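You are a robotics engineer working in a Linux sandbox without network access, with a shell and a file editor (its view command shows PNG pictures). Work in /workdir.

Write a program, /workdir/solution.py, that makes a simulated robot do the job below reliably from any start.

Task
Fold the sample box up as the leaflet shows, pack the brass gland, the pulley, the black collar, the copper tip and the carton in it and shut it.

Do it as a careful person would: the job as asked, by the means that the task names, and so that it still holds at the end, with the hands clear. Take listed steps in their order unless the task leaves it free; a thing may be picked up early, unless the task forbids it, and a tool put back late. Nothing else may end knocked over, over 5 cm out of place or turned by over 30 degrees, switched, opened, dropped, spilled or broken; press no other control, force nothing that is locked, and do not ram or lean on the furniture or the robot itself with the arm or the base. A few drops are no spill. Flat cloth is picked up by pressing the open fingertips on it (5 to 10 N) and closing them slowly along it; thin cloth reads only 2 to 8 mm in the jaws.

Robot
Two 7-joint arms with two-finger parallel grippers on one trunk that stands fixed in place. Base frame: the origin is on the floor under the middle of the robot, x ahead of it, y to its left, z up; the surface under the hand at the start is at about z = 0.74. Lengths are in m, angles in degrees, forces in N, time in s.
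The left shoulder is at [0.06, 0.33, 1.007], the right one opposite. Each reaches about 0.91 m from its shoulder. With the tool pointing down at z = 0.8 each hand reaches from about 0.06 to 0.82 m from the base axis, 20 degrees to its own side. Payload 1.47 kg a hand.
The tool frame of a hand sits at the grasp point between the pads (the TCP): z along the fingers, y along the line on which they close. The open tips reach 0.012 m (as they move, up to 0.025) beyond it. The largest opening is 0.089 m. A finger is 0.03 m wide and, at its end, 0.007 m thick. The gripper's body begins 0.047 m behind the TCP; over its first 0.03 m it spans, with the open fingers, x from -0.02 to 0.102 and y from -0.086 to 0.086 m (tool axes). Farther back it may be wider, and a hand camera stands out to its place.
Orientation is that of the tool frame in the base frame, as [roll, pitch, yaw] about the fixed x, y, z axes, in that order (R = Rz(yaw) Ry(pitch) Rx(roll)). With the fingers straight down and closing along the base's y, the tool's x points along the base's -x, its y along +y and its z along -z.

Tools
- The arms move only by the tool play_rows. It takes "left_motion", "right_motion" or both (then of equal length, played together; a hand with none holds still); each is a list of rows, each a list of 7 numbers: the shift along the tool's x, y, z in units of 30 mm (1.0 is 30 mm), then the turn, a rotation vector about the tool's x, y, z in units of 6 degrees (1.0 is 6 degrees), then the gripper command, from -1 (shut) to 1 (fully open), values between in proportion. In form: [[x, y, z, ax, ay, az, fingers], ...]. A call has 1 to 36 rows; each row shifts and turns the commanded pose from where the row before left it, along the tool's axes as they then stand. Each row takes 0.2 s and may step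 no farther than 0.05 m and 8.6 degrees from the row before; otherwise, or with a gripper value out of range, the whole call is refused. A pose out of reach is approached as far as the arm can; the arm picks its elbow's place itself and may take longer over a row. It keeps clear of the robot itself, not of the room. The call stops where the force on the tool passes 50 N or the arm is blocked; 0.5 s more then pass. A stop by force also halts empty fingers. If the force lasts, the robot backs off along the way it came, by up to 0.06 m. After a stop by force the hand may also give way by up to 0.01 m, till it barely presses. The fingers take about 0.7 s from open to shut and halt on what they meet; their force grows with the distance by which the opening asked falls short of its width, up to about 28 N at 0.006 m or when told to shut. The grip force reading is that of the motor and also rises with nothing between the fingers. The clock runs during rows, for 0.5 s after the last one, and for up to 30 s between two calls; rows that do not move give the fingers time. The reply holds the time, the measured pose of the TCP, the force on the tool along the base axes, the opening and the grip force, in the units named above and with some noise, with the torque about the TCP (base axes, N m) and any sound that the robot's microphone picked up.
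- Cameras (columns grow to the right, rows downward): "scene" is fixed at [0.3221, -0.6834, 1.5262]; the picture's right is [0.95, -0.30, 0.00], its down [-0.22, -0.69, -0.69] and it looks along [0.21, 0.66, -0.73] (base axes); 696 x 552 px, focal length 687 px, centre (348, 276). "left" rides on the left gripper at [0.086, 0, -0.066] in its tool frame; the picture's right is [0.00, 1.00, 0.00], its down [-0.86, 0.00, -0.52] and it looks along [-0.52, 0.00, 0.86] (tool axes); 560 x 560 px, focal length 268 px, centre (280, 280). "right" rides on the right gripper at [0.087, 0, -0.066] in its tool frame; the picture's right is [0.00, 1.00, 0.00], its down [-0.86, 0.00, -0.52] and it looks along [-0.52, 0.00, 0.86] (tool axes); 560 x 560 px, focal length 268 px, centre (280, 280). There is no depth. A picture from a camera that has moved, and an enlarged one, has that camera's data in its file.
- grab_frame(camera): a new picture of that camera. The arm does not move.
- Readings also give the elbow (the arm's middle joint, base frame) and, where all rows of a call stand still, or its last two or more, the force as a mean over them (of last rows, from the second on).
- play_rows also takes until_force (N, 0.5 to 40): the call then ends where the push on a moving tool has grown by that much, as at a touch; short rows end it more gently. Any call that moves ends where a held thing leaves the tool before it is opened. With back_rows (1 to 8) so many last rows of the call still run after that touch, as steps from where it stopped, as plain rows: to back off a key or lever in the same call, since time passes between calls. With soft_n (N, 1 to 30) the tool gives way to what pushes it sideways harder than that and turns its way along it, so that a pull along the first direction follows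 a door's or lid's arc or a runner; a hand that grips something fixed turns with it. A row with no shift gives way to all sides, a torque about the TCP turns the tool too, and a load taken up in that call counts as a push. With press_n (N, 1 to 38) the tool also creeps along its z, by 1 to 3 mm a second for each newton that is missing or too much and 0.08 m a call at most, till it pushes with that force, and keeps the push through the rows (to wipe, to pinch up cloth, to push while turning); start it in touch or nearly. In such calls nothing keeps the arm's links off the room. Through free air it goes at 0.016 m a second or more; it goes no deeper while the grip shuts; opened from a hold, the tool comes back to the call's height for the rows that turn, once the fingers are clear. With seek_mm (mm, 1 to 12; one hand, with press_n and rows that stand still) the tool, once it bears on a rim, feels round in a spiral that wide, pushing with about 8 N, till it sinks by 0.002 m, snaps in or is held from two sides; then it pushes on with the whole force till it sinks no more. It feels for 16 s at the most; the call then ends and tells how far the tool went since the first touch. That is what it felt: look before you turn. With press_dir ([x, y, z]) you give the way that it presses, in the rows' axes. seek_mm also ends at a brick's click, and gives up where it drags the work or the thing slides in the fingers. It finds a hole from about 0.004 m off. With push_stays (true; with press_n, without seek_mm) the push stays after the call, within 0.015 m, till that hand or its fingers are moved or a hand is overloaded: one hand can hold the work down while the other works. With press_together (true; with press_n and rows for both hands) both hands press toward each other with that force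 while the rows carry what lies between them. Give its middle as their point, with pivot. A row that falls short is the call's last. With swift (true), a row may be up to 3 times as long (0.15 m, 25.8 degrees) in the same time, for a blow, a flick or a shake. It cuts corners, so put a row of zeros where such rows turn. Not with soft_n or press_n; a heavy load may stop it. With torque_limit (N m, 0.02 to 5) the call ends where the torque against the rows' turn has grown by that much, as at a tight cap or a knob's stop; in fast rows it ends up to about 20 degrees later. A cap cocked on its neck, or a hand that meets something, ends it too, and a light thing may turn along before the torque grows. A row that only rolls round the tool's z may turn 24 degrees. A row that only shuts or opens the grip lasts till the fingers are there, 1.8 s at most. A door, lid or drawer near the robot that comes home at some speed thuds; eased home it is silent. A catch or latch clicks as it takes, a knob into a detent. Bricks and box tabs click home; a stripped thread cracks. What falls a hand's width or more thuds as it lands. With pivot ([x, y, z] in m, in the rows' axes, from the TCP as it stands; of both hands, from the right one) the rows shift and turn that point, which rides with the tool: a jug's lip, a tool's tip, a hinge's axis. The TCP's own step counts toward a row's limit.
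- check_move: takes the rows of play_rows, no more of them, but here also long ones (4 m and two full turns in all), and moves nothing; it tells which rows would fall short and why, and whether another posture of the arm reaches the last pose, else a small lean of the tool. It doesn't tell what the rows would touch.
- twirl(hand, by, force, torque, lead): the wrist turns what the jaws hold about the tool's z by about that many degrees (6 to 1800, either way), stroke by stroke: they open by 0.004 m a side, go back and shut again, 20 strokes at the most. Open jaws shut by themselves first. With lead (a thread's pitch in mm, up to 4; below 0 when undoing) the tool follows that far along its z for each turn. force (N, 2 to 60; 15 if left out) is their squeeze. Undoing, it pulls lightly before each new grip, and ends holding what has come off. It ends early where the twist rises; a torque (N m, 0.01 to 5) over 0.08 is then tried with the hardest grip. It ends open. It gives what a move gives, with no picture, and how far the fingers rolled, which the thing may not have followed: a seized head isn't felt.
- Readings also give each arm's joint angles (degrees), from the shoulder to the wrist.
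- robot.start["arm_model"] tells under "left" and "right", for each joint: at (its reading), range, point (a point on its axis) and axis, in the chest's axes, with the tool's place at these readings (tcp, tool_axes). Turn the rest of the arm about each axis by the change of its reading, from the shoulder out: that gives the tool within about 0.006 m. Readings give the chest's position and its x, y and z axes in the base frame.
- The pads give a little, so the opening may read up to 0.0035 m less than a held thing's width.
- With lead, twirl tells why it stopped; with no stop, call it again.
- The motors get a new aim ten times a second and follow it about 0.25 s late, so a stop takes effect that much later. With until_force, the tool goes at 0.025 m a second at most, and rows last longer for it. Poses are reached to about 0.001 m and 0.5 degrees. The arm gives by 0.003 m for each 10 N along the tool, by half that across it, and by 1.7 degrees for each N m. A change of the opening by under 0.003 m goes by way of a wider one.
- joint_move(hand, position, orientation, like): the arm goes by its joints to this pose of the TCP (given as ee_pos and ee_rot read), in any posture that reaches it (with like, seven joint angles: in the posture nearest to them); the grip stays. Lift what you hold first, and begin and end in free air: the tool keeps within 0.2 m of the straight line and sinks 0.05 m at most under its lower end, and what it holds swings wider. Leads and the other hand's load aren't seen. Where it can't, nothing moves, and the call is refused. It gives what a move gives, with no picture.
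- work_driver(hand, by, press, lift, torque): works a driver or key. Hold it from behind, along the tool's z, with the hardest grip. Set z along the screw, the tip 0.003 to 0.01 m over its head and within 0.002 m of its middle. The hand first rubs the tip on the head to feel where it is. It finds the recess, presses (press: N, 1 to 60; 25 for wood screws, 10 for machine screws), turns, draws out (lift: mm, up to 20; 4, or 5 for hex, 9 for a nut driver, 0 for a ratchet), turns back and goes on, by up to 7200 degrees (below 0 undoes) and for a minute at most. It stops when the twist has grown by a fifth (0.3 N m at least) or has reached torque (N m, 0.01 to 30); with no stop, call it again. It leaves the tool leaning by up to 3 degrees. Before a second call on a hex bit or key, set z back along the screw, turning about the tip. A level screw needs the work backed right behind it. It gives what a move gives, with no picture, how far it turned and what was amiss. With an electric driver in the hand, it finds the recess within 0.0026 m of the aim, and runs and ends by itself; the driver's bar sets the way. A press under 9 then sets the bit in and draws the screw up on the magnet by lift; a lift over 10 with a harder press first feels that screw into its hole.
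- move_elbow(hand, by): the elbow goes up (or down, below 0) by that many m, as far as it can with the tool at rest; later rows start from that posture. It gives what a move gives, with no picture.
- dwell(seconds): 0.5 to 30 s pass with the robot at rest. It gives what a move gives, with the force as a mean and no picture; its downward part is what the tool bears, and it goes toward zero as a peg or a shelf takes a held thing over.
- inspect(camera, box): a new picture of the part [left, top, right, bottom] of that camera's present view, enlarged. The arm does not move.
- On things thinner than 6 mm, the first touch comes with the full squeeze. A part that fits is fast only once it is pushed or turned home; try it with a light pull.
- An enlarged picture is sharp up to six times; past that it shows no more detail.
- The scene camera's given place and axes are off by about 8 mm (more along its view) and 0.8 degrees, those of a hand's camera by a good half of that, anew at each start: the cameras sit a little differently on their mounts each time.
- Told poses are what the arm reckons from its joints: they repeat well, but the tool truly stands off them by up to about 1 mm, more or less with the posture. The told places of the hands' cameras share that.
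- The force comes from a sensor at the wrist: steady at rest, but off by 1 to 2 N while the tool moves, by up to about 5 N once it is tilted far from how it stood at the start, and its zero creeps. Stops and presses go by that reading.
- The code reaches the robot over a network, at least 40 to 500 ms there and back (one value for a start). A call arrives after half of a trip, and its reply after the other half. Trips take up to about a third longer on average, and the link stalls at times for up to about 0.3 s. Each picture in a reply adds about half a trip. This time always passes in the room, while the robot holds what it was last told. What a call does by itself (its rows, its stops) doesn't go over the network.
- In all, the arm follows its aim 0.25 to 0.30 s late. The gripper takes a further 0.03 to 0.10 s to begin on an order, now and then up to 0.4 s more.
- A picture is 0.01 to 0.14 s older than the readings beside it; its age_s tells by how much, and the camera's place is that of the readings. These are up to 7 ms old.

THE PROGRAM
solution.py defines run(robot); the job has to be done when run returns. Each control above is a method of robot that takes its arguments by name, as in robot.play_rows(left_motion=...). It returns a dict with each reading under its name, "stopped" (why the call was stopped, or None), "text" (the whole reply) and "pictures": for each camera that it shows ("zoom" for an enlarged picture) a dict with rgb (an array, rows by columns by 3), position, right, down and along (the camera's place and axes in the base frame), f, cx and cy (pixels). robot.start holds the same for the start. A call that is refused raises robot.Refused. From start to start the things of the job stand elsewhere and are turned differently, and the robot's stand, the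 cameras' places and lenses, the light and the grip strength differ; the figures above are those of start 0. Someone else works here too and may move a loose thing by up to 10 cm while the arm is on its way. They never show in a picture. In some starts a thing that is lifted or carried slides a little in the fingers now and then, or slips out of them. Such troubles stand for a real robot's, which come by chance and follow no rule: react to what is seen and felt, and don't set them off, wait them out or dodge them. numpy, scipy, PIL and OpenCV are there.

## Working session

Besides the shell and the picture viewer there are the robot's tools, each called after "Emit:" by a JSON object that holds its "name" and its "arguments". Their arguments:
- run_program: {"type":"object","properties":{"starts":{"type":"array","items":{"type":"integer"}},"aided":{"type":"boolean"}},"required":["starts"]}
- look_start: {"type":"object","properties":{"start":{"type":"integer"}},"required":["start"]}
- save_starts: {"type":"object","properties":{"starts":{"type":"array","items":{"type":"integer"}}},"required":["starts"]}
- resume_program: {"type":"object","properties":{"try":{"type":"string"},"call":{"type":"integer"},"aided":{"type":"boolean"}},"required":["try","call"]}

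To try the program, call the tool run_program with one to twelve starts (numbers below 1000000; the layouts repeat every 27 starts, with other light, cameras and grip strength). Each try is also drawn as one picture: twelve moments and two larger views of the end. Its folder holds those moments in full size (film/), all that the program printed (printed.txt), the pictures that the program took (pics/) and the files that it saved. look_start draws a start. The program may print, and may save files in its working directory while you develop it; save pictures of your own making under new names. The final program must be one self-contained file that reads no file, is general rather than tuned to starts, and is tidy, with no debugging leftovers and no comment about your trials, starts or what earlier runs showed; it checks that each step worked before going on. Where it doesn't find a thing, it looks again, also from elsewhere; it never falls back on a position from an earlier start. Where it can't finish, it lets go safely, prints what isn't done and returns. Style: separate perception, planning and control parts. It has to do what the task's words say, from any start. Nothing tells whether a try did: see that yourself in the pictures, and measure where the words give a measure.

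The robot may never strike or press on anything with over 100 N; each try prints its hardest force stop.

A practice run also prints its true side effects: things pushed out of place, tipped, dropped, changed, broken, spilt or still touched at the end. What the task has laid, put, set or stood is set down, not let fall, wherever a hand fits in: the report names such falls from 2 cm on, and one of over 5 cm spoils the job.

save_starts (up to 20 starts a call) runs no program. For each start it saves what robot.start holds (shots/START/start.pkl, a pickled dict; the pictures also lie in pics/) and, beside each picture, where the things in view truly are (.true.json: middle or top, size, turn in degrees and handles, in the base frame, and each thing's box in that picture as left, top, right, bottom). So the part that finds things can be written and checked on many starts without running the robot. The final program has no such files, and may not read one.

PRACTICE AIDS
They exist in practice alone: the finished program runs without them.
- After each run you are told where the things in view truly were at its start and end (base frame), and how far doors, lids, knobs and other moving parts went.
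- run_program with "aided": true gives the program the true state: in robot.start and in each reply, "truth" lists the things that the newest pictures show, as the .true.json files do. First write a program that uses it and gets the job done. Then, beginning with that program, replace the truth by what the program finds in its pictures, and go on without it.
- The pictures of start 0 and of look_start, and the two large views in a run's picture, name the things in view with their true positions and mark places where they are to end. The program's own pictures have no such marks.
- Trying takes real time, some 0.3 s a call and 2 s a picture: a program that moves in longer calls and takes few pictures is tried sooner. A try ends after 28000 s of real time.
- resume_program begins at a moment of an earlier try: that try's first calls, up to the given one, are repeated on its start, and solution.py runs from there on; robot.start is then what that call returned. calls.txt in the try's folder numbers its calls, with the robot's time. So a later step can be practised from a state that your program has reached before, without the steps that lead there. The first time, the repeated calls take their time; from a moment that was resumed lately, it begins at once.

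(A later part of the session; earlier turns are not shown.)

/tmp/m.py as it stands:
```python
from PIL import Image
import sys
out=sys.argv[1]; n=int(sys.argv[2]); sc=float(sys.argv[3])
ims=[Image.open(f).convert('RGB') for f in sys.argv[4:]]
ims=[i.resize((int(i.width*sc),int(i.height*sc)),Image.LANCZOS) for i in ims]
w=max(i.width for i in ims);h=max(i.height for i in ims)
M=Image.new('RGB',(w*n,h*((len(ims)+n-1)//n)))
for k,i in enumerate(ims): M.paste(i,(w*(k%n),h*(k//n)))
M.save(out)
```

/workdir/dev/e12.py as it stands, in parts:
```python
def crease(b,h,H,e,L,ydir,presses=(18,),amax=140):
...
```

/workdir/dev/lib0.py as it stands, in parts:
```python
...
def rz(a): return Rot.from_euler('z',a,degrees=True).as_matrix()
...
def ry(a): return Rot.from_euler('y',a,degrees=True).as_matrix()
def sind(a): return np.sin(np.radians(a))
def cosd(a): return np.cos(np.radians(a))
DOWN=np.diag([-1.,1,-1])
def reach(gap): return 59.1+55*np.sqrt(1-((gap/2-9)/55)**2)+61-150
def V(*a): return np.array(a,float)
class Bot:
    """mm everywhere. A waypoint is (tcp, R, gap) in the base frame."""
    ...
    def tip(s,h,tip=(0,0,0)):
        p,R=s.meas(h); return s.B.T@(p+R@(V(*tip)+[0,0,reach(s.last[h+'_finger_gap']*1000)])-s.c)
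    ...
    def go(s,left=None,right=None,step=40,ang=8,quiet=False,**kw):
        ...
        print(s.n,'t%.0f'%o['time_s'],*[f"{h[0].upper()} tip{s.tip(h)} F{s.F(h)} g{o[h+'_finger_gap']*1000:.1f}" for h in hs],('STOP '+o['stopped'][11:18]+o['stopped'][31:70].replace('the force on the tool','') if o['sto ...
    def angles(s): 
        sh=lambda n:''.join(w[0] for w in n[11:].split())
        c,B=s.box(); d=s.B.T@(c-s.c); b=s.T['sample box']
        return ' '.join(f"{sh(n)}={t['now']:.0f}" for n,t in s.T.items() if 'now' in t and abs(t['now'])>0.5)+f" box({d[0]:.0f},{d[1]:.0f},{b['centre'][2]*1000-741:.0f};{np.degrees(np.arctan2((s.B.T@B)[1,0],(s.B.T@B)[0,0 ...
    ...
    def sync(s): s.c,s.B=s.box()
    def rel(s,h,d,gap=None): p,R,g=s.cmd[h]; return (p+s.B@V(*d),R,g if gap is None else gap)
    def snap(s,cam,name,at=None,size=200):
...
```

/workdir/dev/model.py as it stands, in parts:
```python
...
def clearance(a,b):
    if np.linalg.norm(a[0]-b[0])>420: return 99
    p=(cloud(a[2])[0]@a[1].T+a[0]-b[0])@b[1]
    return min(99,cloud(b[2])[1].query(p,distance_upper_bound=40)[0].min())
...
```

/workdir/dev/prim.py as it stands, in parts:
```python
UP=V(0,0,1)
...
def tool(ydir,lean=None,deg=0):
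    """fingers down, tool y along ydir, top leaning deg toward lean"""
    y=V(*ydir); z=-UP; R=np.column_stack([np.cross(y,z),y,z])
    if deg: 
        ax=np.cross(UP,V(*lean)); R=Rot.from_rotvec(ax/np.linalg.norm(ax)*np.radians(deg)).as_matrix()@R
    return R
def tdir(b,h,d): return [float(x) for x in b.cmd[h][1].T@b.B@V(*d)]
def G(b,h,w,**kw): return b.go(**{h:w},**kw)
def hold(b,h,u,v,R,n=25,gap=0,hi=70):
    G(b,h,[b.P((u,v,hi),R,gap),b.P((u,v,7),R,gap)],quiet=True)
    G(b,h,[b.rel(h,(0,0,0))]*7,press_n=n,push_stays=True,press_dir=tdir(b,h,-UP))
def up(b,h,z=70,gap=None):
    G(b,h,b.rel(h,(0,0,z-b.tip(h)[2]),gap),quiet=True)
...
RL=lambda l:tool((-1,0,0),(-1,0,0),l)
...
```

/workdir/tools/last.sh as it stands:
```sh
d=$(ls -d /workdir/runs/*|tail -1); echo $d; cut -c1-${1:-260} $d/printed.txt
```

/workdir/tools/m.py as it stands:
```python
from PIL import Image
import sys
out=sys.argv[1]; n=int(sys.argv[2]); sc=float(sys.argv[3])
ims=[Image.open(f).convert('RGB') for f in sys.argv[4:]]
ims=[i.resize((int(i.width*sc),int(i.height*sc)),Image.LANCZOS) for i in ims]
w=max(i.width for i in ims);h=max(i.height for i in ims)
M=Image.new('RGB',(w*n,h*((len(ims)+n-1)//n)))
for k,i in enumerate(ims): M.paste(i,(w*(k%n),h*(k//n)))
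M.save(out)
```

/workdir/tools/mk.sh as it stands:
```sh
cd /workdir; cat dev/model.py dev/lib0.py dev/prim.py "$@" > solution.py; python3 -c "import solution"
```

```bash
cd /workdir && sh tools/last.sh | sed 's/ lfe=[0-9]*//;s/ rfe=[0-9]*//;s/ wt=[0-9]*//;s/ iw=[0-9]*//;s/ fw=[0-9]*//;s/ ls=[0-9]*//;s/ rs=[0-9]*//'
```

```text
/workdir/runs/035_start11
3 t213 R tip[-65.7  -1.1  16.7] F[ 0.  -0.1 -0.3] g9.7  rbe=71 lbe=70 box(0,0,1;0,0)
4 t215 R tip[-66.4  -0.7  18.3] F[-0.1  0.  -0.9] g9.7  rbe=71 lbe=70 box(-1,1,2;0,1)
10 t227 L tip[190.9  49.    2.1] F[-6.3  6.9 26.3] g0.0  lbe=70 rbe=71 box(1,-2,1;-0,0)
12 t230 R tip[189.2 -95.    3.7] F[-0.3 -0.4  0. ] g59.8 STOP row 3 ( changed by as muc lbe=70 rbe=71 box(0,0,1;0,0)
14 t232 R tip[189.2 -88.9   3.3] F[-0.6 -1.7  0.1] g59.8 STOP row 5 ( changed by as muc lbe=70 rbe=71 box(0,0,1;0,0)
15 t234 R tip[189.8 -87.2   3. ] F[ -3.5 -12.2   3.5] g61.9  lbe=70 rbe=71 box(1,-0,1;0,0)
  edge at [ 189.8 -117.1    0.5]
16 t235 R tip[190.4 -86.6  10.2] F[ -1.  -11.6  -1.2] g61.6  rlw=11 lbe=70 rbe=71 box(1,-0,1;0,0)
17 t237 R tip[190.8 -82.5  19.7] F[ -1.1 -12.4   1.3] g61.6  rlw=27 lbe=70 rbe=71 box(1,-0,1;0,0)
18 t238 R tip[190.9 -73.6  31. ] F[ -1.8 -10.3   5.6] g61.6  rlw=50 lbe=70 rbe=71 box(1,-0,1;0,0)
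19 t240 R tip[190.7 -62.6  38. ] F[-2.6 -7.3  8.1] g61.2  rlw=70 lbe=70 rbe=71 box(1,-0,1;0,0)
20 t241 R tip[191.  -90.8  13.7] F[-0.5 -0.6  0. ] g59.8  rlw=33 lbe=70 rbe=71 box(1,-0,1;0,0)
21 t244 R tip[190.4 -48.4  26.3] F[-1.  -3.8  2.6] g26.3  rlw=135 lbe=70 rbe=71 box(1,-0,1;0,0)
22 t247 R tip[189.9 -40.5  16.4] F[-0.3 -3.3  2.9] g25.9  rlw=160 rbe=71 lbe=70 box(1,-0,1;0,0)
23 t249 R tip[190.8 -33.9  11.1] F[ -6.8 -13.3  19.7] g27.7  rlw=172 lbe=70 rbe=71 box(1,-0,1;0,0)
24 t251 R tip[191.6 -32.2  11. ] F[ -9.5 -20.6  29.7] g28.4  rlw=172 lbe=70 rbe=71 box(2,-0,1;0,0)
25 t253 R tip[189.4 -90.2  27.4] F[-0.4 -0.1 -0.2] g25.9  rlw=92 lbe=70 rbe=71 box(2,-0,1;0,0)
30 t262 R tip[191.4 -48.8   2.5] F[-6.4 -6.4 24.3] g0.0  rlw=92 rbe=71 lbe=70 box(2,1,1;1,0)
32 t265 L tip[189.7  96.4   3.3] F[0.2 0.1 0.2] g60.1 STOP row 3 (he force on the tool changed by as much rlw=92 rbe=71 lbe=70 box(0,0,1;0,0)
34 t268 L tip[190.1  87.9   2.9] F[0.2 1.6 0.4] g60.5 STOP row 5 (he force on the tool changed by as much rlw=92 rbe=71 lbe=70 box(0,0,1;0,0)
35 t270 L tip[190.4  86.1   2.5] F[-2.7 11.5  3.7] g62.3  rlw=92 rbe=71 lbe=70 box(0,0,1;0,0)
  edge at [190.3 116.   -0. ]
36 t271 L tip[190.8  85.5   9.2] F[-0.4 12.  -1. ] g62.3  rlw=92 llw=11 rbe=71 lbe=70 box(0,0,1;-1,0)
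37 t273 L tip[191.3  81.1  19.7] F[-1.7 13.   1.5] g62.6  rlw=92 llw=28 rbe=71 lbe=70 box(1,-0,1;-1,0)
38 t274 L tip[191.5  73.1  29.9] F[-0.7 10.8  5.1] g62.3  rlw=92 llw=49 rbe=71 lbe=70 box(1,-0,1;-1,0)
39 t276 L tip[191.1  62.   37.4] F[-0.9  7.1  7.2] g61.9  rlw=92 llw=70 rbe=71 lbe=70 box(1,-0,1;-1,0)
40 t277 L tip[189.9  90.4  13.6] F[ 0.1 -0.1 -0.4] g60.1  llw=32 rlw=92 rbe=71 lbe=70 box(1,-0,1;-1,0)
41 t280 L tip[190.6  48.4  27.7] F[0.9 1.7 3. ] g25.9  rlw=92 llw=131 rbe=71 lbe=70 box(1,-0,1;-1,0)
42 t283 L tip[193.2  31.2  10.7] F[-7.3 18.  27.3] g28.1  rlw=92 llw=172 rbe=71 lbe=70 box(1,-0,0;-1,0)
43 t285 L tip[189.5  89.3  26. ] F[0.1 0.1 0. ] g25.6  rlw=92 llw=92 rbe=71 lbe=70 box(1,-0,1;-1,0)
```

```bash
cd /workdir
cat > /tmp/c1.py <<'E'
exec(open('dev/model.py').read()); exec(open('dev/lib0.py').read()); exec(open('dev/prim.py').read())
def P(pt,R,g,tp=(0,0,0)): return (V(*pt)-R@(V(*tp)+V(0,0,reach(g))),R,g)
for yd in ((1,0,0),(-1,0,0)):
 r=P((193,-10,11),tool(yd,(1,0,0),16),28)
 for u,v in ((140,0),(150,0),(160,0),(150,30),(160,30)):
  print(yd,u,v,[round(float(clearance(P((u,v,3),tool((0,1,0),(-1,0,0),d),0),r))) for d in (5,10,15,20,25)])
E
python3 /tmp/c1.py; tail -2 runs/035_start11/calls.txt
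```

```text
(1, 0, 0) 140 0 [0, 1, 6, 15, 22]
(1, 0, 0) 150 0 [1, 0, 0, 6, 13]
(1, 0, 0) 160 0 [0, 1, 0, 0, 4]
(1, 0, 0) 150 30 [1, 1, 2, 8, 15]
(1, 0, 0) 160 30 [0, 1, 0, 1, 5]
(-1, 0, 0) 140 0 [0, 1, 6, 15, 21]
(-1, 0, 0) 150 0 [1, 0, 0, 6, 12]
(-1, 0, 0) 160 0 [0, 1, 0, 0, 3]
(-1, 0, 0) 150 30 [1, 1, 2, 8, 15]
(-1, 0, 0) 160 30 [1, 1, 0, 1, 5]
170 287.5 s grab_frame
171 287.7 s inspect
```

```bash
cd /workdir && sed -i 's/    def angles(s): /    def angles(s):/; s/if .now. in t and abs(t\[.now.\])>0.5)/if "now" in t and abs(t["now"])>0.5 and sh(n) not in getattr(s,"hide",()))/' dev/lib0.py && sed -i 's/if "now" in t and abs(t\["now"\])>0.5 and sh(n) not in getattr(s,"hide",()))/if "now" in t and abs(t["now"])>0.5 and sh(n) not in getattr(s,"hide",()))/' dev/lib0.py && python3 - <<'E'
s=open('/workdir/dev/e12.py').read()
open('/workdir/dev/prim2.py','w').write(s[:s.index('def run')])
E
cat > dev/e13.py <<'E'
def rot_u(p,H,a):
    """turn p about the v axis through H, lifting the +u side by a"""
    return V(*H)+ry(-a)@(V(*p)-V(*H))
def run(robot):
    b=Bot(robot); b.hide='lfe rfe wt iw fw ls rs'.split()
    RH=tool((0,1,0),(-1,0,0),25); h='right'; e=V(1,0,0)
    b.go(left=b.P((145,100,100),RH,0),right=b.P((255,-130,100),tool((1,0,0),e,6),60),quiet=True)
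    b.go(left=b.P((145,0,70),RH,0),right=b.P((255,0,80),tool((1,0,0),e,6),60),quiet=True)
    hold(b,'left',145,0,RH,30); b.sync()
    crease(b,h,(242.6,0,1.5),e,35.5,(1,0,0),(24,))
    up(b,'left',80); RH=tool((0,1,0),(0,1,0),25)
    hold(b,'left',-10,60,RH,15); b.sync()
    R=tool((1,0,0))
    G(b,h,[b.P((242,-20,70),R,40),b.P((242,-20,12),R,40)]); G(b,h,[b.rel(h,(0,0,0),0)]*3)
    H=(69.2,0,1.5)
    for a in (20,40):
        G(b,h,[b.P(rot_u((242,-20,12),H,x),ry(-x*0.8)@R,3)[:2]+(0,) for x in (a-15,a-10,a-5,a)])
    G(b,h,[b.rel(h,(0,0,0),30)]*3); G(b,h,b.rel(h,(-25,0,50)))
    b.snap('scene','g2',(100,0,30),360); print(b.angles())
E
sh tools/mk.sh dev/prim2.py dev/e13.py
```

```text
(no output)
```

Emit:
{"name": "resume_program", "arguments": {"try": "035_start11", "call": 171, "aided": true}}

```text
start 11: the program ran to its end; ended at 336 s after 29 calls; force stops 1, the hardest at 50 N; side effects: sample box left side is still touched; picture: runs/036_start11/film.png
truly, at the start (base frame, m): sample box middle [0.503, 0.021, 0.741], turned -101.0 degrees; brass gland middle [0.526, 0.219, 0.753], turned -54.0 degrees; sample box inside top [0.505, 0.021, 0.743], turned -101.0 degrees; pulley middle [0.592, 0.441, 0.75], turned -177.0 degrees; black collar middle [0.609, 0.279, 0.749], turned 46.0 degrees; copper tip middle [0.416, -0.266, 0.755], turned 46.0 degrees; carton middle [0.558, -0.275, 0.751], turned 36.0 degrees; sample box right side middle [0.483, -0.086, 0.741], turned to 0.0 degrees (shut 90.0, open 0.0); sample box right front ear middle [0.39, -0.069, 0.741], turned to -0.0 degrees (shut 90.0, open 0.0); sample box right back ear middle [0.572, -0.103, 0.741], turned to 0.0 degrees (shut 90.0, open 0.0); sample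 box left front ear middle [0.43, 0.146, 0.741], turned to -0.0 degrees (shut 90.0, open 0.0); sample box left side middle [0.523, 0.128, 0.741], turned to 0.0 degrees (shut 90.0, open 0.0); sample box front wall middle [0.413, 0.038, 0.741], turned to -0.0 degrees (shut 90.0, open 0.0); sample box wall top middle [0.387, 0.043, 0.741], turned to -0.0 degrees (shut 90.0, open 0.0); sample box inner wall middle [0.362, 0.047, 0.741], turned to 0.0 degrees (shut 90.0, open 0.0); sample box back wall middle [0.593, 0.004, 0.741], turned to -0.0 degrees (shut 90.0, open 0.0)
truly, at the end (base frame, m): sample box middle [0.371, -0.006, 0.743], turned -92.0 degrees; brass gland middle [0.526, 0.219, 0.753], turned -54.0 degrees; sample box inside top [0.372, -0.006, 0.745], turned -92.0 degrees; pulley middle [0.592, 0.441, 0.75], turned -177.0 degrees; black collar middle [0.609, 0.279, 0.749], turned 46.0 degrees; copper tip middle [0.416, -0.266, 0.755], turned 46.0 degrees; carton middle [0.558, -0.275, 0.751], turned 36.0 degrees; sample box left side middle [0.375, 0.081, 0.764], turned to 88.7 degrees (shut 90.0, open 0.0); sample box left front ear middle [0.307, 0.056, 0.765], turned to 89.6 degrees (shut 90.0, open 0.0); sample box left back ear middle [0.448, 0.054, 0.765], turned to 70.2 degrees (shut 90.0, open 0.0); sample box inner wall middle [0.309, -0.003, 0.767], turned to 95.5 degrees (shut 90.0, open 0.0); sample box wall top middle [0.305, -0.002, 0.789], turned to 83.5 degrees (shut 90.0, open 0.0); sample box front wall middle [0.301, -0.002, 0.766], turned to 89.4 degrees (shut 90.0, open 0.0); sample box back wall middle [0.462, -0.01, 0.743], turned to 0.1 degrees (shut 90.0, open 0.0); sample box right side middle [0.367, -0.092, 0.768], turned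 to 88.7 degrees (shut 90.0, open 0.0); sample box right back ear middle [0.442, -0.072, 0.767], turned to 70.7 degrees (shut 90.0, open 0.0)
truly, parts that move: sample box right side turns from 90 (shut) to 0 (open) degrees: 0 at the start, 0 to 89.1 on the way, 88.7 at the end; sample box right front ear turns from 90 (shut) to 0 (open) degrees: -0 at the start, -0 to -0 on the way, -0 at the end; sample box right back ear turns from 90 (shut) to 0 (open) degrees: 0 at the start, 0 to 70.7 on the way, 70.7 at the end; sample box left front ear turns from 90 (shut) to 0 (open) degrees: -0 at the start, -0 to 89.6 on the way, 89.6 at the end; sample box left side turns from 90 (shut) to 0 (open) degrees: 0 at the start, 0 to 89.6 on the way, 88.7 at the end; sample box front wall turns from 90 (shut) to 0 (open) degrees: -0 at the start, -0 to 89.8 on the way, 89.4 at the end; sample box wall top turns from 90 (shut) to 0 (open) degrees: -0 at the start, -0 to 86 on the way, 83.5 at the end; sample box inner wall turns from 90 (shut) to 0 (open) degrees: 0 at the start, 0 to 95.5 on the way, 95.5 at the end
92 box(1,-1,0;0,0)
6 t299 R tip[254.9   0.2   3.8] F[-0.  -0.2 -0.2] g59.8 STOP row 3 ( changed by as muc rbe=71 lbe=70 rlw=92 llw=92 box(0,0,1;-0,0)
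8 t303 R tip[248.5  -0.6   3.2] F[ 1.4 -0.1  1.4] g60.1 STOP row 5 ( changed by as muc rbe=71 lbe=70 rlw=92 llw=92 box(0,0,1;-0,0)
9 t304 R tip[247.1  -2.1   3.7] F[12.   1.5 -0.1] g61.9  lf=1 rbe=71 lbe=70 rlw=92 llw=92 box(-1,-1,0;-0,0)
  edge at [277.   -2.3   1.1]
10 t306 R tip[245.4  -2.5  12. ] F[12.4  1.6 -1.1] g61.9  lf=14 rbe=71 lbe=70 rlw=92 llw=92 box(-1,-1,1;-0,0)
11 t307 R tip[241.2  -2.9  21.7] F[10.6 -0.4  1.3] g61.6  lf=31 rbe=71 lbe=70 rlw=92 llw=92 box(-1,-1,1;-0,0)
12 t309 R tip[234.3  -2.8  30. ] F[10.1 -2.   5. ] g61.9  lf=48 rbe=71 lbe=70 rlw=92 llw=92 box(-1,-1,1;-0,0)
13 t310 R tip[226.6  -2.7  35.7] F[ 8.4 -2.9  8.1] g61.6  lf=63 rbe=71 lbe=70 rlw=92 llw=92 box(-1,-1,1;-0,0)
14 t311 R tip[249.    0.1   9.3] F[ 0.4 -0.2  0. ] g59.8  lf=28 rbe=71 lbe=70 rlw=92 llw=92 box(-1,-1,1;-0,0)
15 t315 R tip[210.6  -0.   26.3] F[ 2.3 -0.8  3. ] g25.6  lf=131 rbe=71 lbe=70 llw=92 rlw=92 box(-1,-1,1;-0,0)
16 t317 R tip[197.4   0.5  10.2] F[11.6 -0.1 16.3] g27.4  lf=172 llw=92 rbe=71 lbe=70 rlw=92 box(-1,-1,1;-0,0)
   off right [-4.  -0.2 -4.2]
17 t319 R tip[244.9  -0.2  20. ] F[-0.  -0.1 -0.3] g25.6  lf=92 rbe=71 lbe=70 rlw=92 llw=92 box(-1,-1,1;-0,0)
20 t324 L tip[-10.2  59.   14.2] F[ 0.3 -0.   1.5] g0.0 STOP row 7 (he force on the tool passed its limit a lbe=70 lf=92 llw=92 box(-3,5,0;-2,0) stops so far: 1, the hardest at 50 N
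21 t326 L tip[-9.7 57.6 13.1] F[-0.4 -0.5 15.2] g0.0  lbe=70 lf=92 llw=92 box(-3,5,1;-2,0) stops so far: 1, the hardest at 50 N
22 t328 R tip[243.4 -20.5  13. ] F[-0.2 -0.1 -0.2] g39.6  lf=92 lbe=70 rlw=92 llw=92 box(0,0,0;-0,0) stops so far: 1, the hardest at 50 N
23 t330 R tip[242.7 -20.5  12.5] F[-1.3 -0.  -0.3] g2.9  lf=90 lbe=70 rlw=92 llw=92 box(0,0,0;-0,0) stops so far: 1, the hardest at 50 N
24 t331 R tip[228.3 -20.8  70. ] F[ 2.  -1.5 -0.8] g3.2  lf=83 l=14 lbe=70 rlw=92 bw=9 box(0,0,1;-0,0) stops so far: 1, the hardest at 50 N
25 t333 R tip[191.4 -19.6 118.6] F[-2.1  1.5 -5.3] g3.2  lf=72 lbe=70 l=37 rlw=92 bw=12 box(0,0,2;-0,1) stops so far: 1, the hardest at 50 N
26 t334 R tip[194.4 -19.6 119.6] F[ 0.1  0.6 -0.9] g29.9  lbe=70 lf=80 rlw=92 l=8 box(-1,-1,2;-0,1) stops so far: 1, the hardest at 50 N
27 t335 R tip[168.9 -20.2 170.3] F[ 0.2  0.6 -1. ] g29.9  lbe=70 rbe=71 rlw=92 box(-1,-1,2;-1,1) stops so far: 1, the hardest at 50 N
lbe=70 rbe=71 box(-1,-1,2;-1,1)
```

```bash
cd /workdir && sed -n 186,193p runs/036_start11/calls.txt; cat >> dev/prim2.py <<'E'
def rot_u(p,H,a):
    """turn p about the v axis through H, lifting the +u side by a"""
    return V(*H)+ry(-a)@(V(*p)-V(*H))
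def ear2(b,h,s,f,t=12,a0=0,hgt=24):
    e=V(f,0,0); us=V(0,s*sind(t),cosd(t)); n=V(0,-s*cosd(t),sind(t)); H=V(65.6*f,s*86.6,1.5)+us*hgt; r=36
    R=tool(b.yd[h],(0,s,0),t) if t else tool(b.yd[h])
    def at(a,clear=0):
        pe=r*cosd(a)+(1.5+clear)*sind(a)+15; pn=r*sind(a)-(1.5+clear)*cosd(a)-np.interp(a,(70,100),(17,0))
        g=48 if a<110 else min(48,pn+9)
        return b.P(H+e*pe+n*(pn-g/2),R,g)
    w=at(a0,12); hi=(w[0]+UP*50,*w[1:])
    G(b,h,[hi,w],quiet=True)
    G(b,h,[at(a) for a in np.arange(a0,166,15)]+[at(165)])
    G(b,h,[b.P(H+e*-20+n*2.6,R,8)[:2]+(0,)]*3)
    G(b,h,[b.P(H+e*-20+n*8,R,30)]*2,quiet=True)
    G(b,h,[b.P(H+e*-20+n*8+us*50,R,30)])
def pinch(b,h,pt,R,g=40,hi=60,back=None):
    z=R[:,2]; pt=V(*pt)
    G(b,h,[b.P(pt-z*hi,R,g),b.P(pt,R,4)[:2]+(g,)],quiet=True); G(b,h,[b.rel(h,(0,0,0),0)]*2)
def unpinch(b,h,g=30,hi=60):
    G(b,h,[b.rel(h,(0,0,0),g)]*2,quiet=True); p,R,_=b.cmd[h]; G(b,h,(p-R[:,2]*hi,R,g))
E
cat > dev/e14.py <<'E'
def run(robot):
    b=Bot(robot); b.hide='lfe rfe wt iw fw ls rs'.split(); b.yd={'left':(0,1,0),'right':(0,1,0)}
    b.go(left=b.P((60,120,100),DOWN,48),right=b.P((150,-150,100),DOWN,40),quiet=True)
    b.go(left=b.P((100,100,100),DOWN,48),right=b.P((-10,-100,100),DOWN,40),quiet=True)
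    pinch(b,'right',(-10,-87,18),DOWN); b.sync()
    ear2(b,'left',1,1,0,70)
    unpinch(b,'right'); pinch(b,'left',(-10,87,18),DOWN); b.sync()
    ear2(b,'right',-1,1,0,70)
    unpinch(b,'left'); pinch(b,'right',(-10,-87,18),DOWN); b.sync()
    h='left'
    G(b,h,[b.P((175,130,110),rz(y)@DOWN,40) for y in (0,90,179)],ang=23,quiet=True)
    R=tool((0,-1,0),(1,0,0),25); pt=(178,81.6,14); H=(69.2,0,1.5)
    pinch(b,h,pt,R)
    for a in (30,60,90):
        G(b,h,[b.P(rot_u(pt,H,x),ry(-x)@R,4)[:2]+(0,) for x in np.arange(a-25,a+1,5)])
    for a in (60,):
        G(b,h,[b.P(rot_u(pt,H,x),ry(-x)@R,4)[:2]+(0,) for x in np.arange(85,44,-5)])
    unpinch(b,h)
    unpinch(b,'right')
    b.snap('scene','g2',(50,0,50),360); print(b.angles())
E
sh tools/mk.sh dev/prim2.py dev/e14.py
```

```text
186 315.1 s play_rows
187 317.2 s play_rows
188 319.3 s play_rows
189 320.3 s play_rows
190 321.4 s play_rows
191 323.7 s play_rows
192 325.8 s play_rows
193 327.9 s play_rows
```

Emit:
{"name": "resume_program", "arguments": {"try": "036_start11", "call": 190, "aided": true}}

```text
start 11: the program ran to its end; ended at 379 s after 35 calls; force stops 0; side effects: none; picture: runs/037_start11/film.png
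truly, at the start (base frame, m): sample box middle [0.503, 0.021, 0.741], turned -101.0 degrees; brass gland middle [0.526, 0.219, 0.753], turned -54.0 degrees; sample box inside top [0.505, 0.021, 0.743], turned -101.0 degrees; pulley middle [0.592, 0.441, 0.75], turned -177.0 degrees; black collar middle [0.609, 0.279, 0.749], turned 46.0 degrees; copper tip middle [0.416, -0.266, 0.755], turned 46.0 degrees; carton middle [0.558, -0.275, 0.751], turned 36.0 degrees; sample box right side middle [0.483, -0.086, 0.741], turned to 0.0 degrees (shut 90.0, open 0.0); sample box right front ear middle [0.39, -0.069, 0.741], turned to -0.0 degrees (shut 90.0, open 0.0); sample box right back ear middle [0.572, -0.103, 0.741], turned to 0.0 degrees (shut 90.0, open 0.0); sample box left front ear middle [0.43, 0.146, 0.741], turned to -0.0 degrees (shut 90.0, open 0.0); sample box left side middle [0.523, 0.128, 0.741], turned to 0.0 degrees (shut 90.0, open 0.0); sample box front wall middle [0.413, 0.038, 0.741], turned to -0.0 degrees (shut 90.0, open 0.0); sample box wall top middle [0.387, 0.043, 0.741], turned to -0.0 degrees (shut 90.0, open 0.0); sample box inner wall middle [0.362, 0.047, 0.741], turned to 0.0 degrees (shut 90.0, open 0.0); sample box back wall middle [0.593, 0.004, 0.741], turned to -0.0 degrees (shut 90.0, open 0.0)
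truly, at the end (base frame, m): sample box middle [0.375, -0.012, 0.741], turned -90.0 degrees; brass gland middle [0.526, 0.219, 0.753], turned -54.0 degrees; sample box inside top [0.377, -0.012, 0.743], turned -90.0 degrees; pulley middle [0.592, 0.441, 0.75], turned -177.0 degrees; black collar middle [0.609, 0.279, 0.749], turned 46.0 degrees; copper tip middle [0.416, -0.266, 0.755], turned 46.0 degrees; carton middle [0.558, -0.275, 0.751], turned 36.0 degrees; sample box right side middle [0.375, -0.098, 0.764], turned to 90.6 degrees (shut 90.0, open 0.0); sample box left lid wing middle [0.532, 0.07, 0.814], turned to 90.3 degrees (shut 90.0, open 0.0); sample box right back ear middle [0.44, -0.073, 0.764], turned to 91.3 degrees (shut 90.0, open 0.0); sample box wall top middle [0.309, -0.012, 0.787], turned to 83.4 degrees (shut 90.0, open 0.0); sample box inner wall middle [0.313, -0.012, 0.765], turned to 95.6 degrees (shut 90.0, open 0.0); sample box front wall middle [0.306, -0.012, 0.764], turned to 89.4 degrees (shut 90.0, open 0.0); sample box lid flap middle [0.583, -0.012, 0.846], turned to 91.5 degrees (shut 90.0, open 0.0); sample box lid middle [0.538, -0.012, 0.798], turned to -0.3 degrees (shut 90.0, open 0.0); sample box left back ear middle [0.441, 0.049, 0.764], turned to 90.5 degrees (shut 90.0, open 0.0)
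truly, parts that move: sample box right side turns from 90 (shut) to 0 (open) degrees: 0 at the start, 0 to 91.7 on the way, 90.6 at the end; sample box right front ear turns from 90 (shut) to 0 (open) degrees: -0 at the start, -0 to -0 on the way, -0 at the end; sample box right back ear turns from 90 (shut) to 0 (open) degrees: 0 at the start, 0 to 172 on the way, 91.3 at the end; sample box left front ear turns from 90 (shut) to 0 (open) degrees: -0 at the start, -0 to -0 on the way, -0 at the end; sample box left side turns from 90 (shut) to 0 (open) degrees: 0 at the start, 0 to 89.6 on the way, 89.6 at the end; sample box front wall turns from 90 (shut) to 0 (open) degrees: -0 at the start, -0 to 89.4 on the way, 89.4 at the end; sample box wall top turns from 90 (shut) to 0 (open) degrees: -0 at the start, -0 to 83.7 on the way, 83.4 at the end; sample box inner wall turns from 90 (shut) to 0 (open) degrees: 0 at the start, 0 to 95.6 on the way, 95.6 at the end
4 t330 R tip[-10.1 -86.9  17.8] F[ 0.1 -0.2  0.2] g2.9  rbe=71 lbe=70 llw=92 box(0,0,1;0,0)
6 t334 L tip[46.5 85.2 25.2] F[ 0.6 -0.7 -0.3] g20.2  lbe=163 rbe=71 llw=92 box(-1,0,1;0,0)
7 t335 L tip[46.  84.2 25.5] F[ 2.2  0.8 -0.1] g7.6  lbe=172 rbe=71 llw=92 box(-1,-1,1;0,0)
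9 t338 L tip[45.5 78.5 75.7] F[ 0.3 -0.2 -0.3] g30.2  lbe=91 rbe=71 llw=92 box(0,-1,1;0,0)
11 t340 R tip[ -9.8 -86.8  77.6] F[ 0.  -0.1 -0.4] g29.9  lbe=91 rbe=71 llw=92 box(0,-1,1;0,0)
13 t343 L tip[-10.5  86.9  18.1] F[ 0.2 -0.2 -0.2] g2.9  lbe=91 rbe=70 llw=92 rlw=92 box(0,0,1;0,0)
15 t347 R tip[ 47.  -85.5  25.2] F[0.4 0.7 0. ] g19.4  rbe=165 lbe=91 rlw=92 box(0,0,1;0,0)
16 t348 R tip[ 46.3 -84.1  25.4] F[ 1.6 -0.1 -0.1] g7.6  rbe=172 lbe=91 rlw=92 box(0,0,1;0,0)
18 t350 R tip[ 46.2 -78.7  75.5] F[-0.2  0.  -0.2] g29.5  rbe=92 lbe=91 rlw=92 box(0,0,1;0,0)
20 t353 L tip[-10.4  87.2  78.5] F[ 0.5 -0.1 -0.4] g29.9  rbe=91 lbe=91 rlw=92 box(0,0,1;0,0)
22 t356 R tip[-10.7 -87.3  18.1] F[-0.2  0.   0.3] g2.9  rbe=91 lbe=91 rlw=92 llw=92 box(1,-1,1;0,0)
25 t364 L tip[177.4  81.3  13.4] F[-0.  -0.5 -0.3] g3.2  llw=90 rbe=91 lf=92 lbe=91 box(0,0,1;-0,0)
26 t367 L tip[157.2  82.1  66.1] F[ 1.4  0.9 -2.1] g3.2  llw=88 rbe=91 l=10 lf=92 lbe=91 bw=20 box(-1,1,4;1,2)
27 t369 L tip[112.7  81.8 101.7] F[ 1.5  1.7 -1.6] g3.2  llw=90 rbe=91 l=6 lf=92 lbe=90 bw=54 box(-2,0,2;1,1)
28 t371 L tip[ 59.3  84.1 111.1] F[5.3 4.2 1.4] g3.2  llw=90 rbe=91 l=11 lbe=90 lf=92 rlw=91 box(-5,0,2;2,1)
29 t373 L tip[136.3  81.3  87. ] F[-0.1  1.4 -1.3] g3.2  llw=90 rbe=91 lf=92 lbe=90 bw=45 box(0,0,1;-0,0)
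31 t376 L tip[115.7  81.8 142.8] F[-0.2  0.2 -0.4] g29.9  rbe=91 llw=90 bw=32 lf=92 lbe=90 box(0,0,1;-0,0)
33 t378 R tip[-11.  -85.9  77.7] F[-0.1 -0.2 -0.3] g29.9  llw=90 rbe=91 lf=92 lbe=90 bw=31 box(0,0,0;-0,0)
llw=90 rbe=91 lf=92 lbe=90 bw=31 rlw=91 box(0,0,0;-0,0)
```

```bash
cd /workdir && tail -3 runs/037_start11/calls.txt
cat > dev/e15.py <<'E'
def lidpt(bw,A,s):
    D=lambda x:V(cosd(x),0,sind(x))
    return V(69.2,0,1.5)+45.1*D(bw)+s*D(A)+1.5*D(A-90)
def lidpush(b,A,v=-20,gap=70,l=6):
    bw=min(88,A-np.interp(A,(30,90),(0,9))); R=RL(-l)
    p=lidpt(bw,A,129)-(-R[:,2])*14 if A<90-l else lidpt(bw,A,115)
    p[1]=v
    return b.P(p,R,gap,(0,-gap/2,0))
def run(robot):
    b=Bot(robot); b.hide='lfe rfe wt iw fw ls rs'.split(); h='right'
    b.go(left=[b.P((-20,150,150),tool((0,-1,0)),40)],right=[b.P((60,-200,150),rz(y)@DOWN,70) for y in (0,-90,-180,-270)],ang=23,quiet=True)
    pinch(b,'left',(-25,87,35),tool((0,-1,0),(-1,0,0),45),30); b.sync()
    w=lidpush(b,31); G(b,h,[(w[0]+V(12,0,70),*w[1:]),(w[0]+V(12,0,0),*w[1:])])
    for a0,a1 in ((31,60),(60,90),(90,115),(115,128),(128,138)):
        G(b,h,[lidpush(b,A) for A in np.linspace(a0,a1,6)[1:]])
    unpinch(b,'left',20,90)
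    for a0,a1 in ((138,150),(150,160),(160,168),(168,175),(175,181)):
        G(b,h,[lidpush(b,A) for A in np.linspace(a0,a1,3)[1:]])
    for N in (6,15):
        G(b,h,[b.rel(h,(0,0,0))]*5,press_n=N)
    b.snap('scene','g1',(0,0,50),260)
    G(b,h,b.rel(h,(0,0,20)));G(b,h,b.rel(h,(0,0,40)));G(b,h,b.rel(h,(0,-200,60)))
    b.snap('scene','g2',(0,0,50),260); print(b.angles())
E
sh tools/mk.sh dev/prim2.py dev/e15.py
```

```text
223 378.2 s play_rows
224 378.3 s grab_frame
225 378.6 s inspect
```

Emit:
{"name": "resume_program", "arguments": {"try": "037_start11", "call": 225, "aided": true}}

```text
start 11: the program ran to its end; ended at 417 s after 24 calls; force stops 0; side effects: sample box flap is still touched; picture: runs/038_start11/film.png
truly, at the start (base frame, m): sample box middle [0.503, 0.021, 0.741], turned -101.0 degrees; brass gland middle [0.526, 0.219, 0.753], turned -54.0 degrees; sample box inside top [0.505, 0.021, 0.743], turned -101.0 degrees; pulley middle [0.592, 0.441, 0.75], turned -177.0 degrees; black collar middle [0.609, 0.279, 0.749], turned 46.0 degrees; copper tip middle [0.416, -0.266, 0.755], turned 46.0 degrees; carton middle [0.558, -0.275, 0.751], turned 36.0 degrees; sample box right side middle [0.483, -0.086, 0.741], turned to 0.0 degrees (shut 90.0, open 0.0); sample box right front ear middle [0.39, -0.069, 0.741], turned to -0.0 degrees (shut 90.0, open 0.0); sample box right back ear middle [0.572, -0.103, 0.741], turned to 0.0 degrees (shut 90.0, open 0.0); sample box left front ear middle [0.43, 0.146, 0.741], turned to -0.0 degrees (shut 90.0, open 0.0); sample box left side middle [0.523, 0.128, 0.741], turned to 0.0 degrees (shut 90.0, open 0.0); sample box front wall middle [0.413, 0.038, 0.741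], turned to -0.0 degrees (shut 90.0, open 0.0); sample box wall top middle [0.387, 0.043, 0.741], turned to -0.0 degrees (shut 90.0, open 0.0); sample box inner wall middle [0.362, 0.047, 0.741], turned to 0.0 degrees (shut 90.0, open 0.0); sample box back wall middle [0.593, 0.004, 0.741], turned to -0.0 degrees (shut 90.0, open 0.0)
truly, at the end (base frame, m): sample box middle [0.335, -0.01, 0.741], turned -91.0 degrees; brass gland middle [0.526, 0.219, 0.753], turned -54.0 degrees; pulley middle [0.592, 0.441, 0.75], turned -177.0 degrees; black collar middle [0.609, 0.279, 0.749], turned 46.0 degrees; copper tip middle [0.416, -0.266, 0.755], turned 46.0 degrees; carton middle [0.558, -0.275, 0.751], turned 36.0 degrees; sample box lid flap middle [0.286, -0.009, 0.828], turned to 90.8 degrees (shut 90.0, open 0.0); sample box left lid wing middle [0.343, 0.072, 0.802], turned to 90.3 degrees (shut 90.0, open 0.0); sample box wall top middle [0.269, -0.009, 0.787], turned to 83.1 degrees (shut 90.0, open 0.0); sample box inner wall middle [0.273, -0.009, 0.765], turned to 95.9 degrees (shut 90.0, open 0.0); sample box front wall middle [0.266, -0.009, 0.764], turned to 89.4 degrees (shut 90.0, open 0.0); sample box lid middle [0.351, -0.01, 0.816], turned to 68.0 degrees (shut 90.0, open 0.0); sample box left back ear middle [0.402, 0.05, 0.764], turned to 90.5 degrees (shut 90.0, open 0.0); sample box right lid wing middle [0.34, -0.092, 0.802], turned to 90.8 degrees (shut 90.0, open 0.0); sample box back wall middle [0.406, -0.011, 0.764], turned to 84.9 degrees (shut 90.0, open 0.0); sample box right side middle [0.334, -0.096, 0.764], turned to 90.5 degrees (shut 90.0, open 0.0)
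truly, parts that move: sample box right side turns from 90 (shut) to 0 (open) degrees: 0 at the start, 0 to 90.6 on the way, 90.5 at the end; sample box right front ear turns from 90 (shut) to 0 (open) degrees: -0 at the start, -0 to -0 on the way, -0 at the end; sample box right back ear turns from 90 (shut) to 0 (open) degrees: 0 at the start, 0 to 172 on the way, 91.1 at the end; sample box left front ear turns from 90 (shut) to 0 (open) degrees: -0 at the start, -0 to -0 on the way, -0 at the end; sample box left side turns from 90 (shut) to 0 (open) degrees: 0 at the start, 0 to 89.7 on the way, 89.6 at the end; sample box front wall turns from 90 (shut) to 0 (open) degrees: -0 at the start, -0 to 90.5 on the way, 89.4 at the end; sample box wall top turns from 90 (shut) to 0 (open) degrees: -0 at the start, -0 to 83.3 on the way, 83.1 at the end; sample box inner wall turns from 90 (shut) to 0 (open) degrees: 0 at the start, 0 to 95.9 on the way, 95.9 at the end
3 t387 L tip[-23.8  87.5  34.9] F[-0.4  0.4 -0.6] g3.2  lbe=90 bw=31 rlw=91 rbe=91 llw=90 lf=92 box(0,0,1;0,0)
4 t389 R tip[195.7 -19.7  79.3] F[ 0.2 -0.3  0.1] g69.8  lf=92 rlw=91 llw=90 lbe=90 bw=31 rbe=91 box(0,0,1;-0,0)
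5 t391 R tip[124.7 -20.9 139. ] F[ 0.7 -0.2  0. ] g69.8  lf=92 l=3 rlw=91 lbe=90 llw=90 bw=56 rbe=91 box(-1,0,1;-0,0)
6 t393 R tip[ 43.5 -20.4 164.5] F[ 1.  -0.5 -0.2] g69.8  lf=92 l=8 rlw=91 lbe=90 llw=90 bw=82 rbe=91 box(-1,0,1;-0,0)
7 t394 R tip[-11.3 -20.  155.7] F[1.1 0.1 0.6] g70.6  lf=92 llw=90 l=22 rlw=91 lbe=90 bw=91 rbe=91 box(-1,0,1;-1,0)
8 t396 R tip[-33.1 -20.3 142.5] F[ 1.2 -0.1  0.5] g69.8  lf=92 llw=90 l=35 rlw=91 lbe=90 bw=91 rbe=91 box(-1,0,1;-1,0)
9 t398 R tip[-48.6 -20.1 128.6] F[ 0.7 -0.6  0.6] g69.8  lf=92 llw=90 l=46 rlw=91 lbe=90 bw=91 rbe=91 box(-1,0,1;-0,0)
11 t401 L tip[-87.7  88.4  97.3] F[-0.4  0.5 -0.9] g20.2  lf=92 l=45 rlw=91 llw=90 bw=91 rbe=91 lbe=90 box(-4,0,0;-1,0)
12 t402 R tip[-62.9 -20.1 109.1] F[ 0.6 -0.3  0.9] g69.8  lf=92 l=57 rlw=91 llw=90 bw=91 rbe=91 lbe=90 box(-5,0,0;-1,0)
13 t404 R tip[-72.1 -19.6  91. ] F[ 0.6 -0.4  0.8] g69.8  lf=92 l=68 rlw=91 llw=90 bw=91 rbe=91 lbe=90 box(-7,0,0;-1,0)
14 t405 R tip[-74.5 -17.4  78.6] F[2.2 0.7 3.9] g71.3  lf=91 l=72 rlw=91 llw=90 bw=91 rbe=91 lbe=90 box(-13,3,0;-1,0)
15 t406 R tip[-77.4 -18.5  63.7] F[1.4 0.2 3.3] g72.4  lf=91 l=72 rlw=91 llw=90 bw=91 rbe=91 lbe=90 box(-31,2,0;-1,0)
16 t407 R tip[-78.7 -18.8  51.6] F[1.1 0.4 3.5] g73.1  lf=91 l=72 rlw=91 llw=90 bw=91 rbe=91 lbe=90 box(-38,1,0;-1,0)
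17 t409 R tip[-78.5 -18.7  49.9] F[ 1.8 -0.1  4.4] g73.4  lf=91 l=72 rlw=91 llw=90 bw=91 rbe=91 lbe=90 box(-38,1,0;-1,0)
18 t411 R tip[-80.7 -18.3  40.3] F[-0.1 -0.4  6.9] g74.5  lf=93 l=72 rlw=91 llw=90 bw=91 rbe=91 lbe=91 box(-40,2,0;-1,0)
stopped in row 1 (right hand): the held thing left the tool; the commanded pose is now the measured one
20 t413 R tip[-81.1 -19.8  57.4] F[-0.2 -0.8  2.5] g72.0 STOP row 1 (the held thing left the tool; the comma lf=91 l=73 rlw=91 llw=90 bw=90 box(-39,2,0;-1,0)
21 t414 R tip[-81.6 -19.6  96.5] F[ 0.1 -0.4 -0.2] g69.5  lf=91 l=68 llw=90 rlw=91 bw=88 box(-40,2,0;-1,0)
22 t417 R tip[ -79.9 -219.5  156. ] F[-0.1 -0.4  0. ] g69.5  lf=91 llw=90 l=68 lbe=90 rlw=91 bw=85 box(-40,2,0;-1,0)
lf=91 llw=90 l=68 lbe=90 rlw=91 bw=85 box(-40,2,0;-1,0)
```

```bash
cd /workdir && python3 tools/m.py /tmp/a.png 2 0.9 runs/038_start11/g1.png runs/038_start11/g2.png; tail -26 runs/038_start11/calls.txt | tr '\n' ';'
```

```text
224 378.3 s grab_frame;225 378.6 s inspect;226 382.8 s play_rows;227 385.6 s play_rows;228 387.2 s play_rows;229 389.4 s play_rows;230 391.1 s play_rows;231 392.8 s play_rows;232 394.5 s play_rows;233 396.1 s play_rows;234 397.8 s play_rows;235 399.4 s play_rows;236 400.6 s play_rows;237 401.7 s play_rows;238 403.6 s play_rows;239 404.6 s play_rows;240 405.7 s play_rows;241 407.3 s play_rows;242 409.0 s play_rows;243 410.7 s play_rows;244 410.9 s grab_frame;245 411.1 s inspect;246 412.6 s play_rows;247 414.2 s play_rows;248 416.8 s play_rows;249 416.9 s inspect;
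```

View /tmp/a.png

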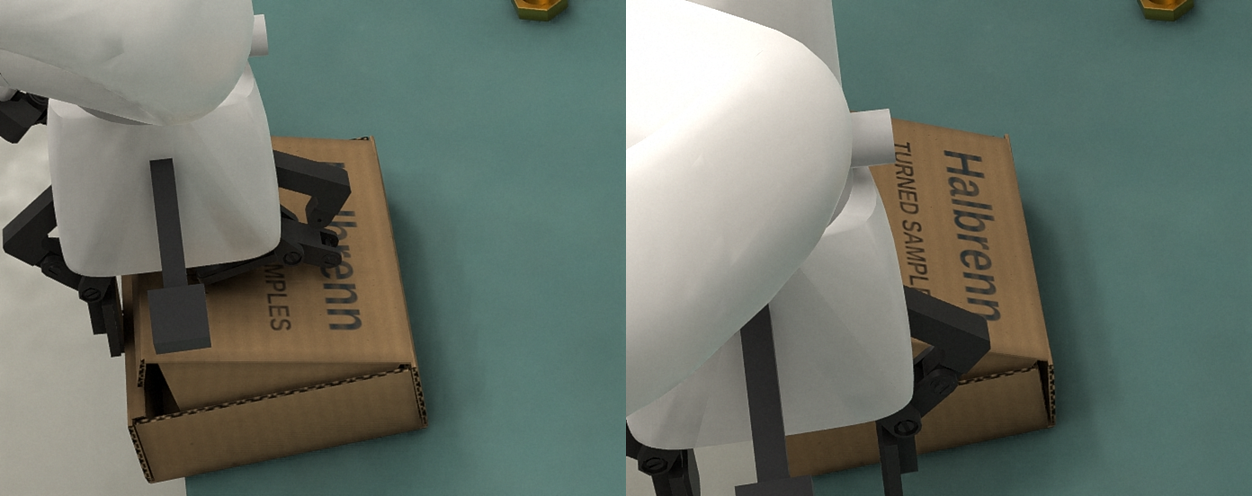

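```bash
cd /workdir && cat > dev/e15.py <<'E'
def lidpt(bw,A,s):
    D=lambda x:V(cosd(x),0,sind(x))
    return V(69.2,0,1.5)+45.1*D(bw)+s*D(A)+1.5*D(A-90)
def lidpush(b,A,v=-40,l=6):
    gap=np.interp(A,(110,150),(70,30)); bw=min(89,A-np.interp(A,(30,90),(0,9))); R=RL(-l)
    p=lidpt(bw,A,129)-(-R[:,2])*14 if A<90-l else lidpt(bw,A,np.interp(A,(110,150),(115,95)))
    p[1]=v
    return b.P(p,R,gap,(0,-gap/2,0))
def run(robot):
    b=Bot(robot); b.hide='lfe rfe wt iw fw ls rs'.split(); h='right'; b.both=True
    RH=tool((0,1,0),(-1,0,0),15); tp=(-15,0,0)
    b.go(left=[b.P((-20,150,150),rz(y)@DOWN,0) for y in (179,90,0)],right=[b.P((60,-200,150),rz(y)@DOWN,70) for y in (0,-90,-180,-270)],ang=23,quiet=True)
    G(b,'left',[b.P((-57,50,90),RH,0,tp),b.P((-57,50,56),RH,0,tp)])
    G(b,'left',[b.rel('left',(0,0,0))]*7,press_n=15,push_stays=True,press_dir=tdir(b,'left',-UP)); b.sync(); print(b.tip('left',tp)); b.both=False
    w=lidpush(b,31); G(b,h,[(w[0]+V(12,0,70),*w[1:]),(w[0]+V(12,0,0),*w[1:])])
    for a0,a1 in ((31,60),(60,90),(90,115),(115,138),(138,152),(152,160),(160,165),(165,170)):
        G(b,h,[lidpush(b,A) for A in np.linspace(a0,a1,5)[1:]])
    G(b,'left',[b.rel('left',(0,0,15)),b.rel('left',(-30,80,60))])
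    for a0,a1 in ((170,175),(175,181)):
        G(b,h,[lidpush(b,A) for A in np.linspace(a0,a1,3)[1:]])
    for N in (6,15):
        G(b,h,[b.rel(h,(0,0,0))]*5,press_n=N)
    G(b,h,b.rel(h,(0,0,20)));G(b,h,b.rel(h,(0,0,40)));G(b,h,b.rel(h,(60,-250,60)))
    b.snap('scene','g2',(0,0,50),260); print(b.angles())
E
sh tools/mk.sh dev/prim2.py dev/e15.py
```

```text
(no output)
```

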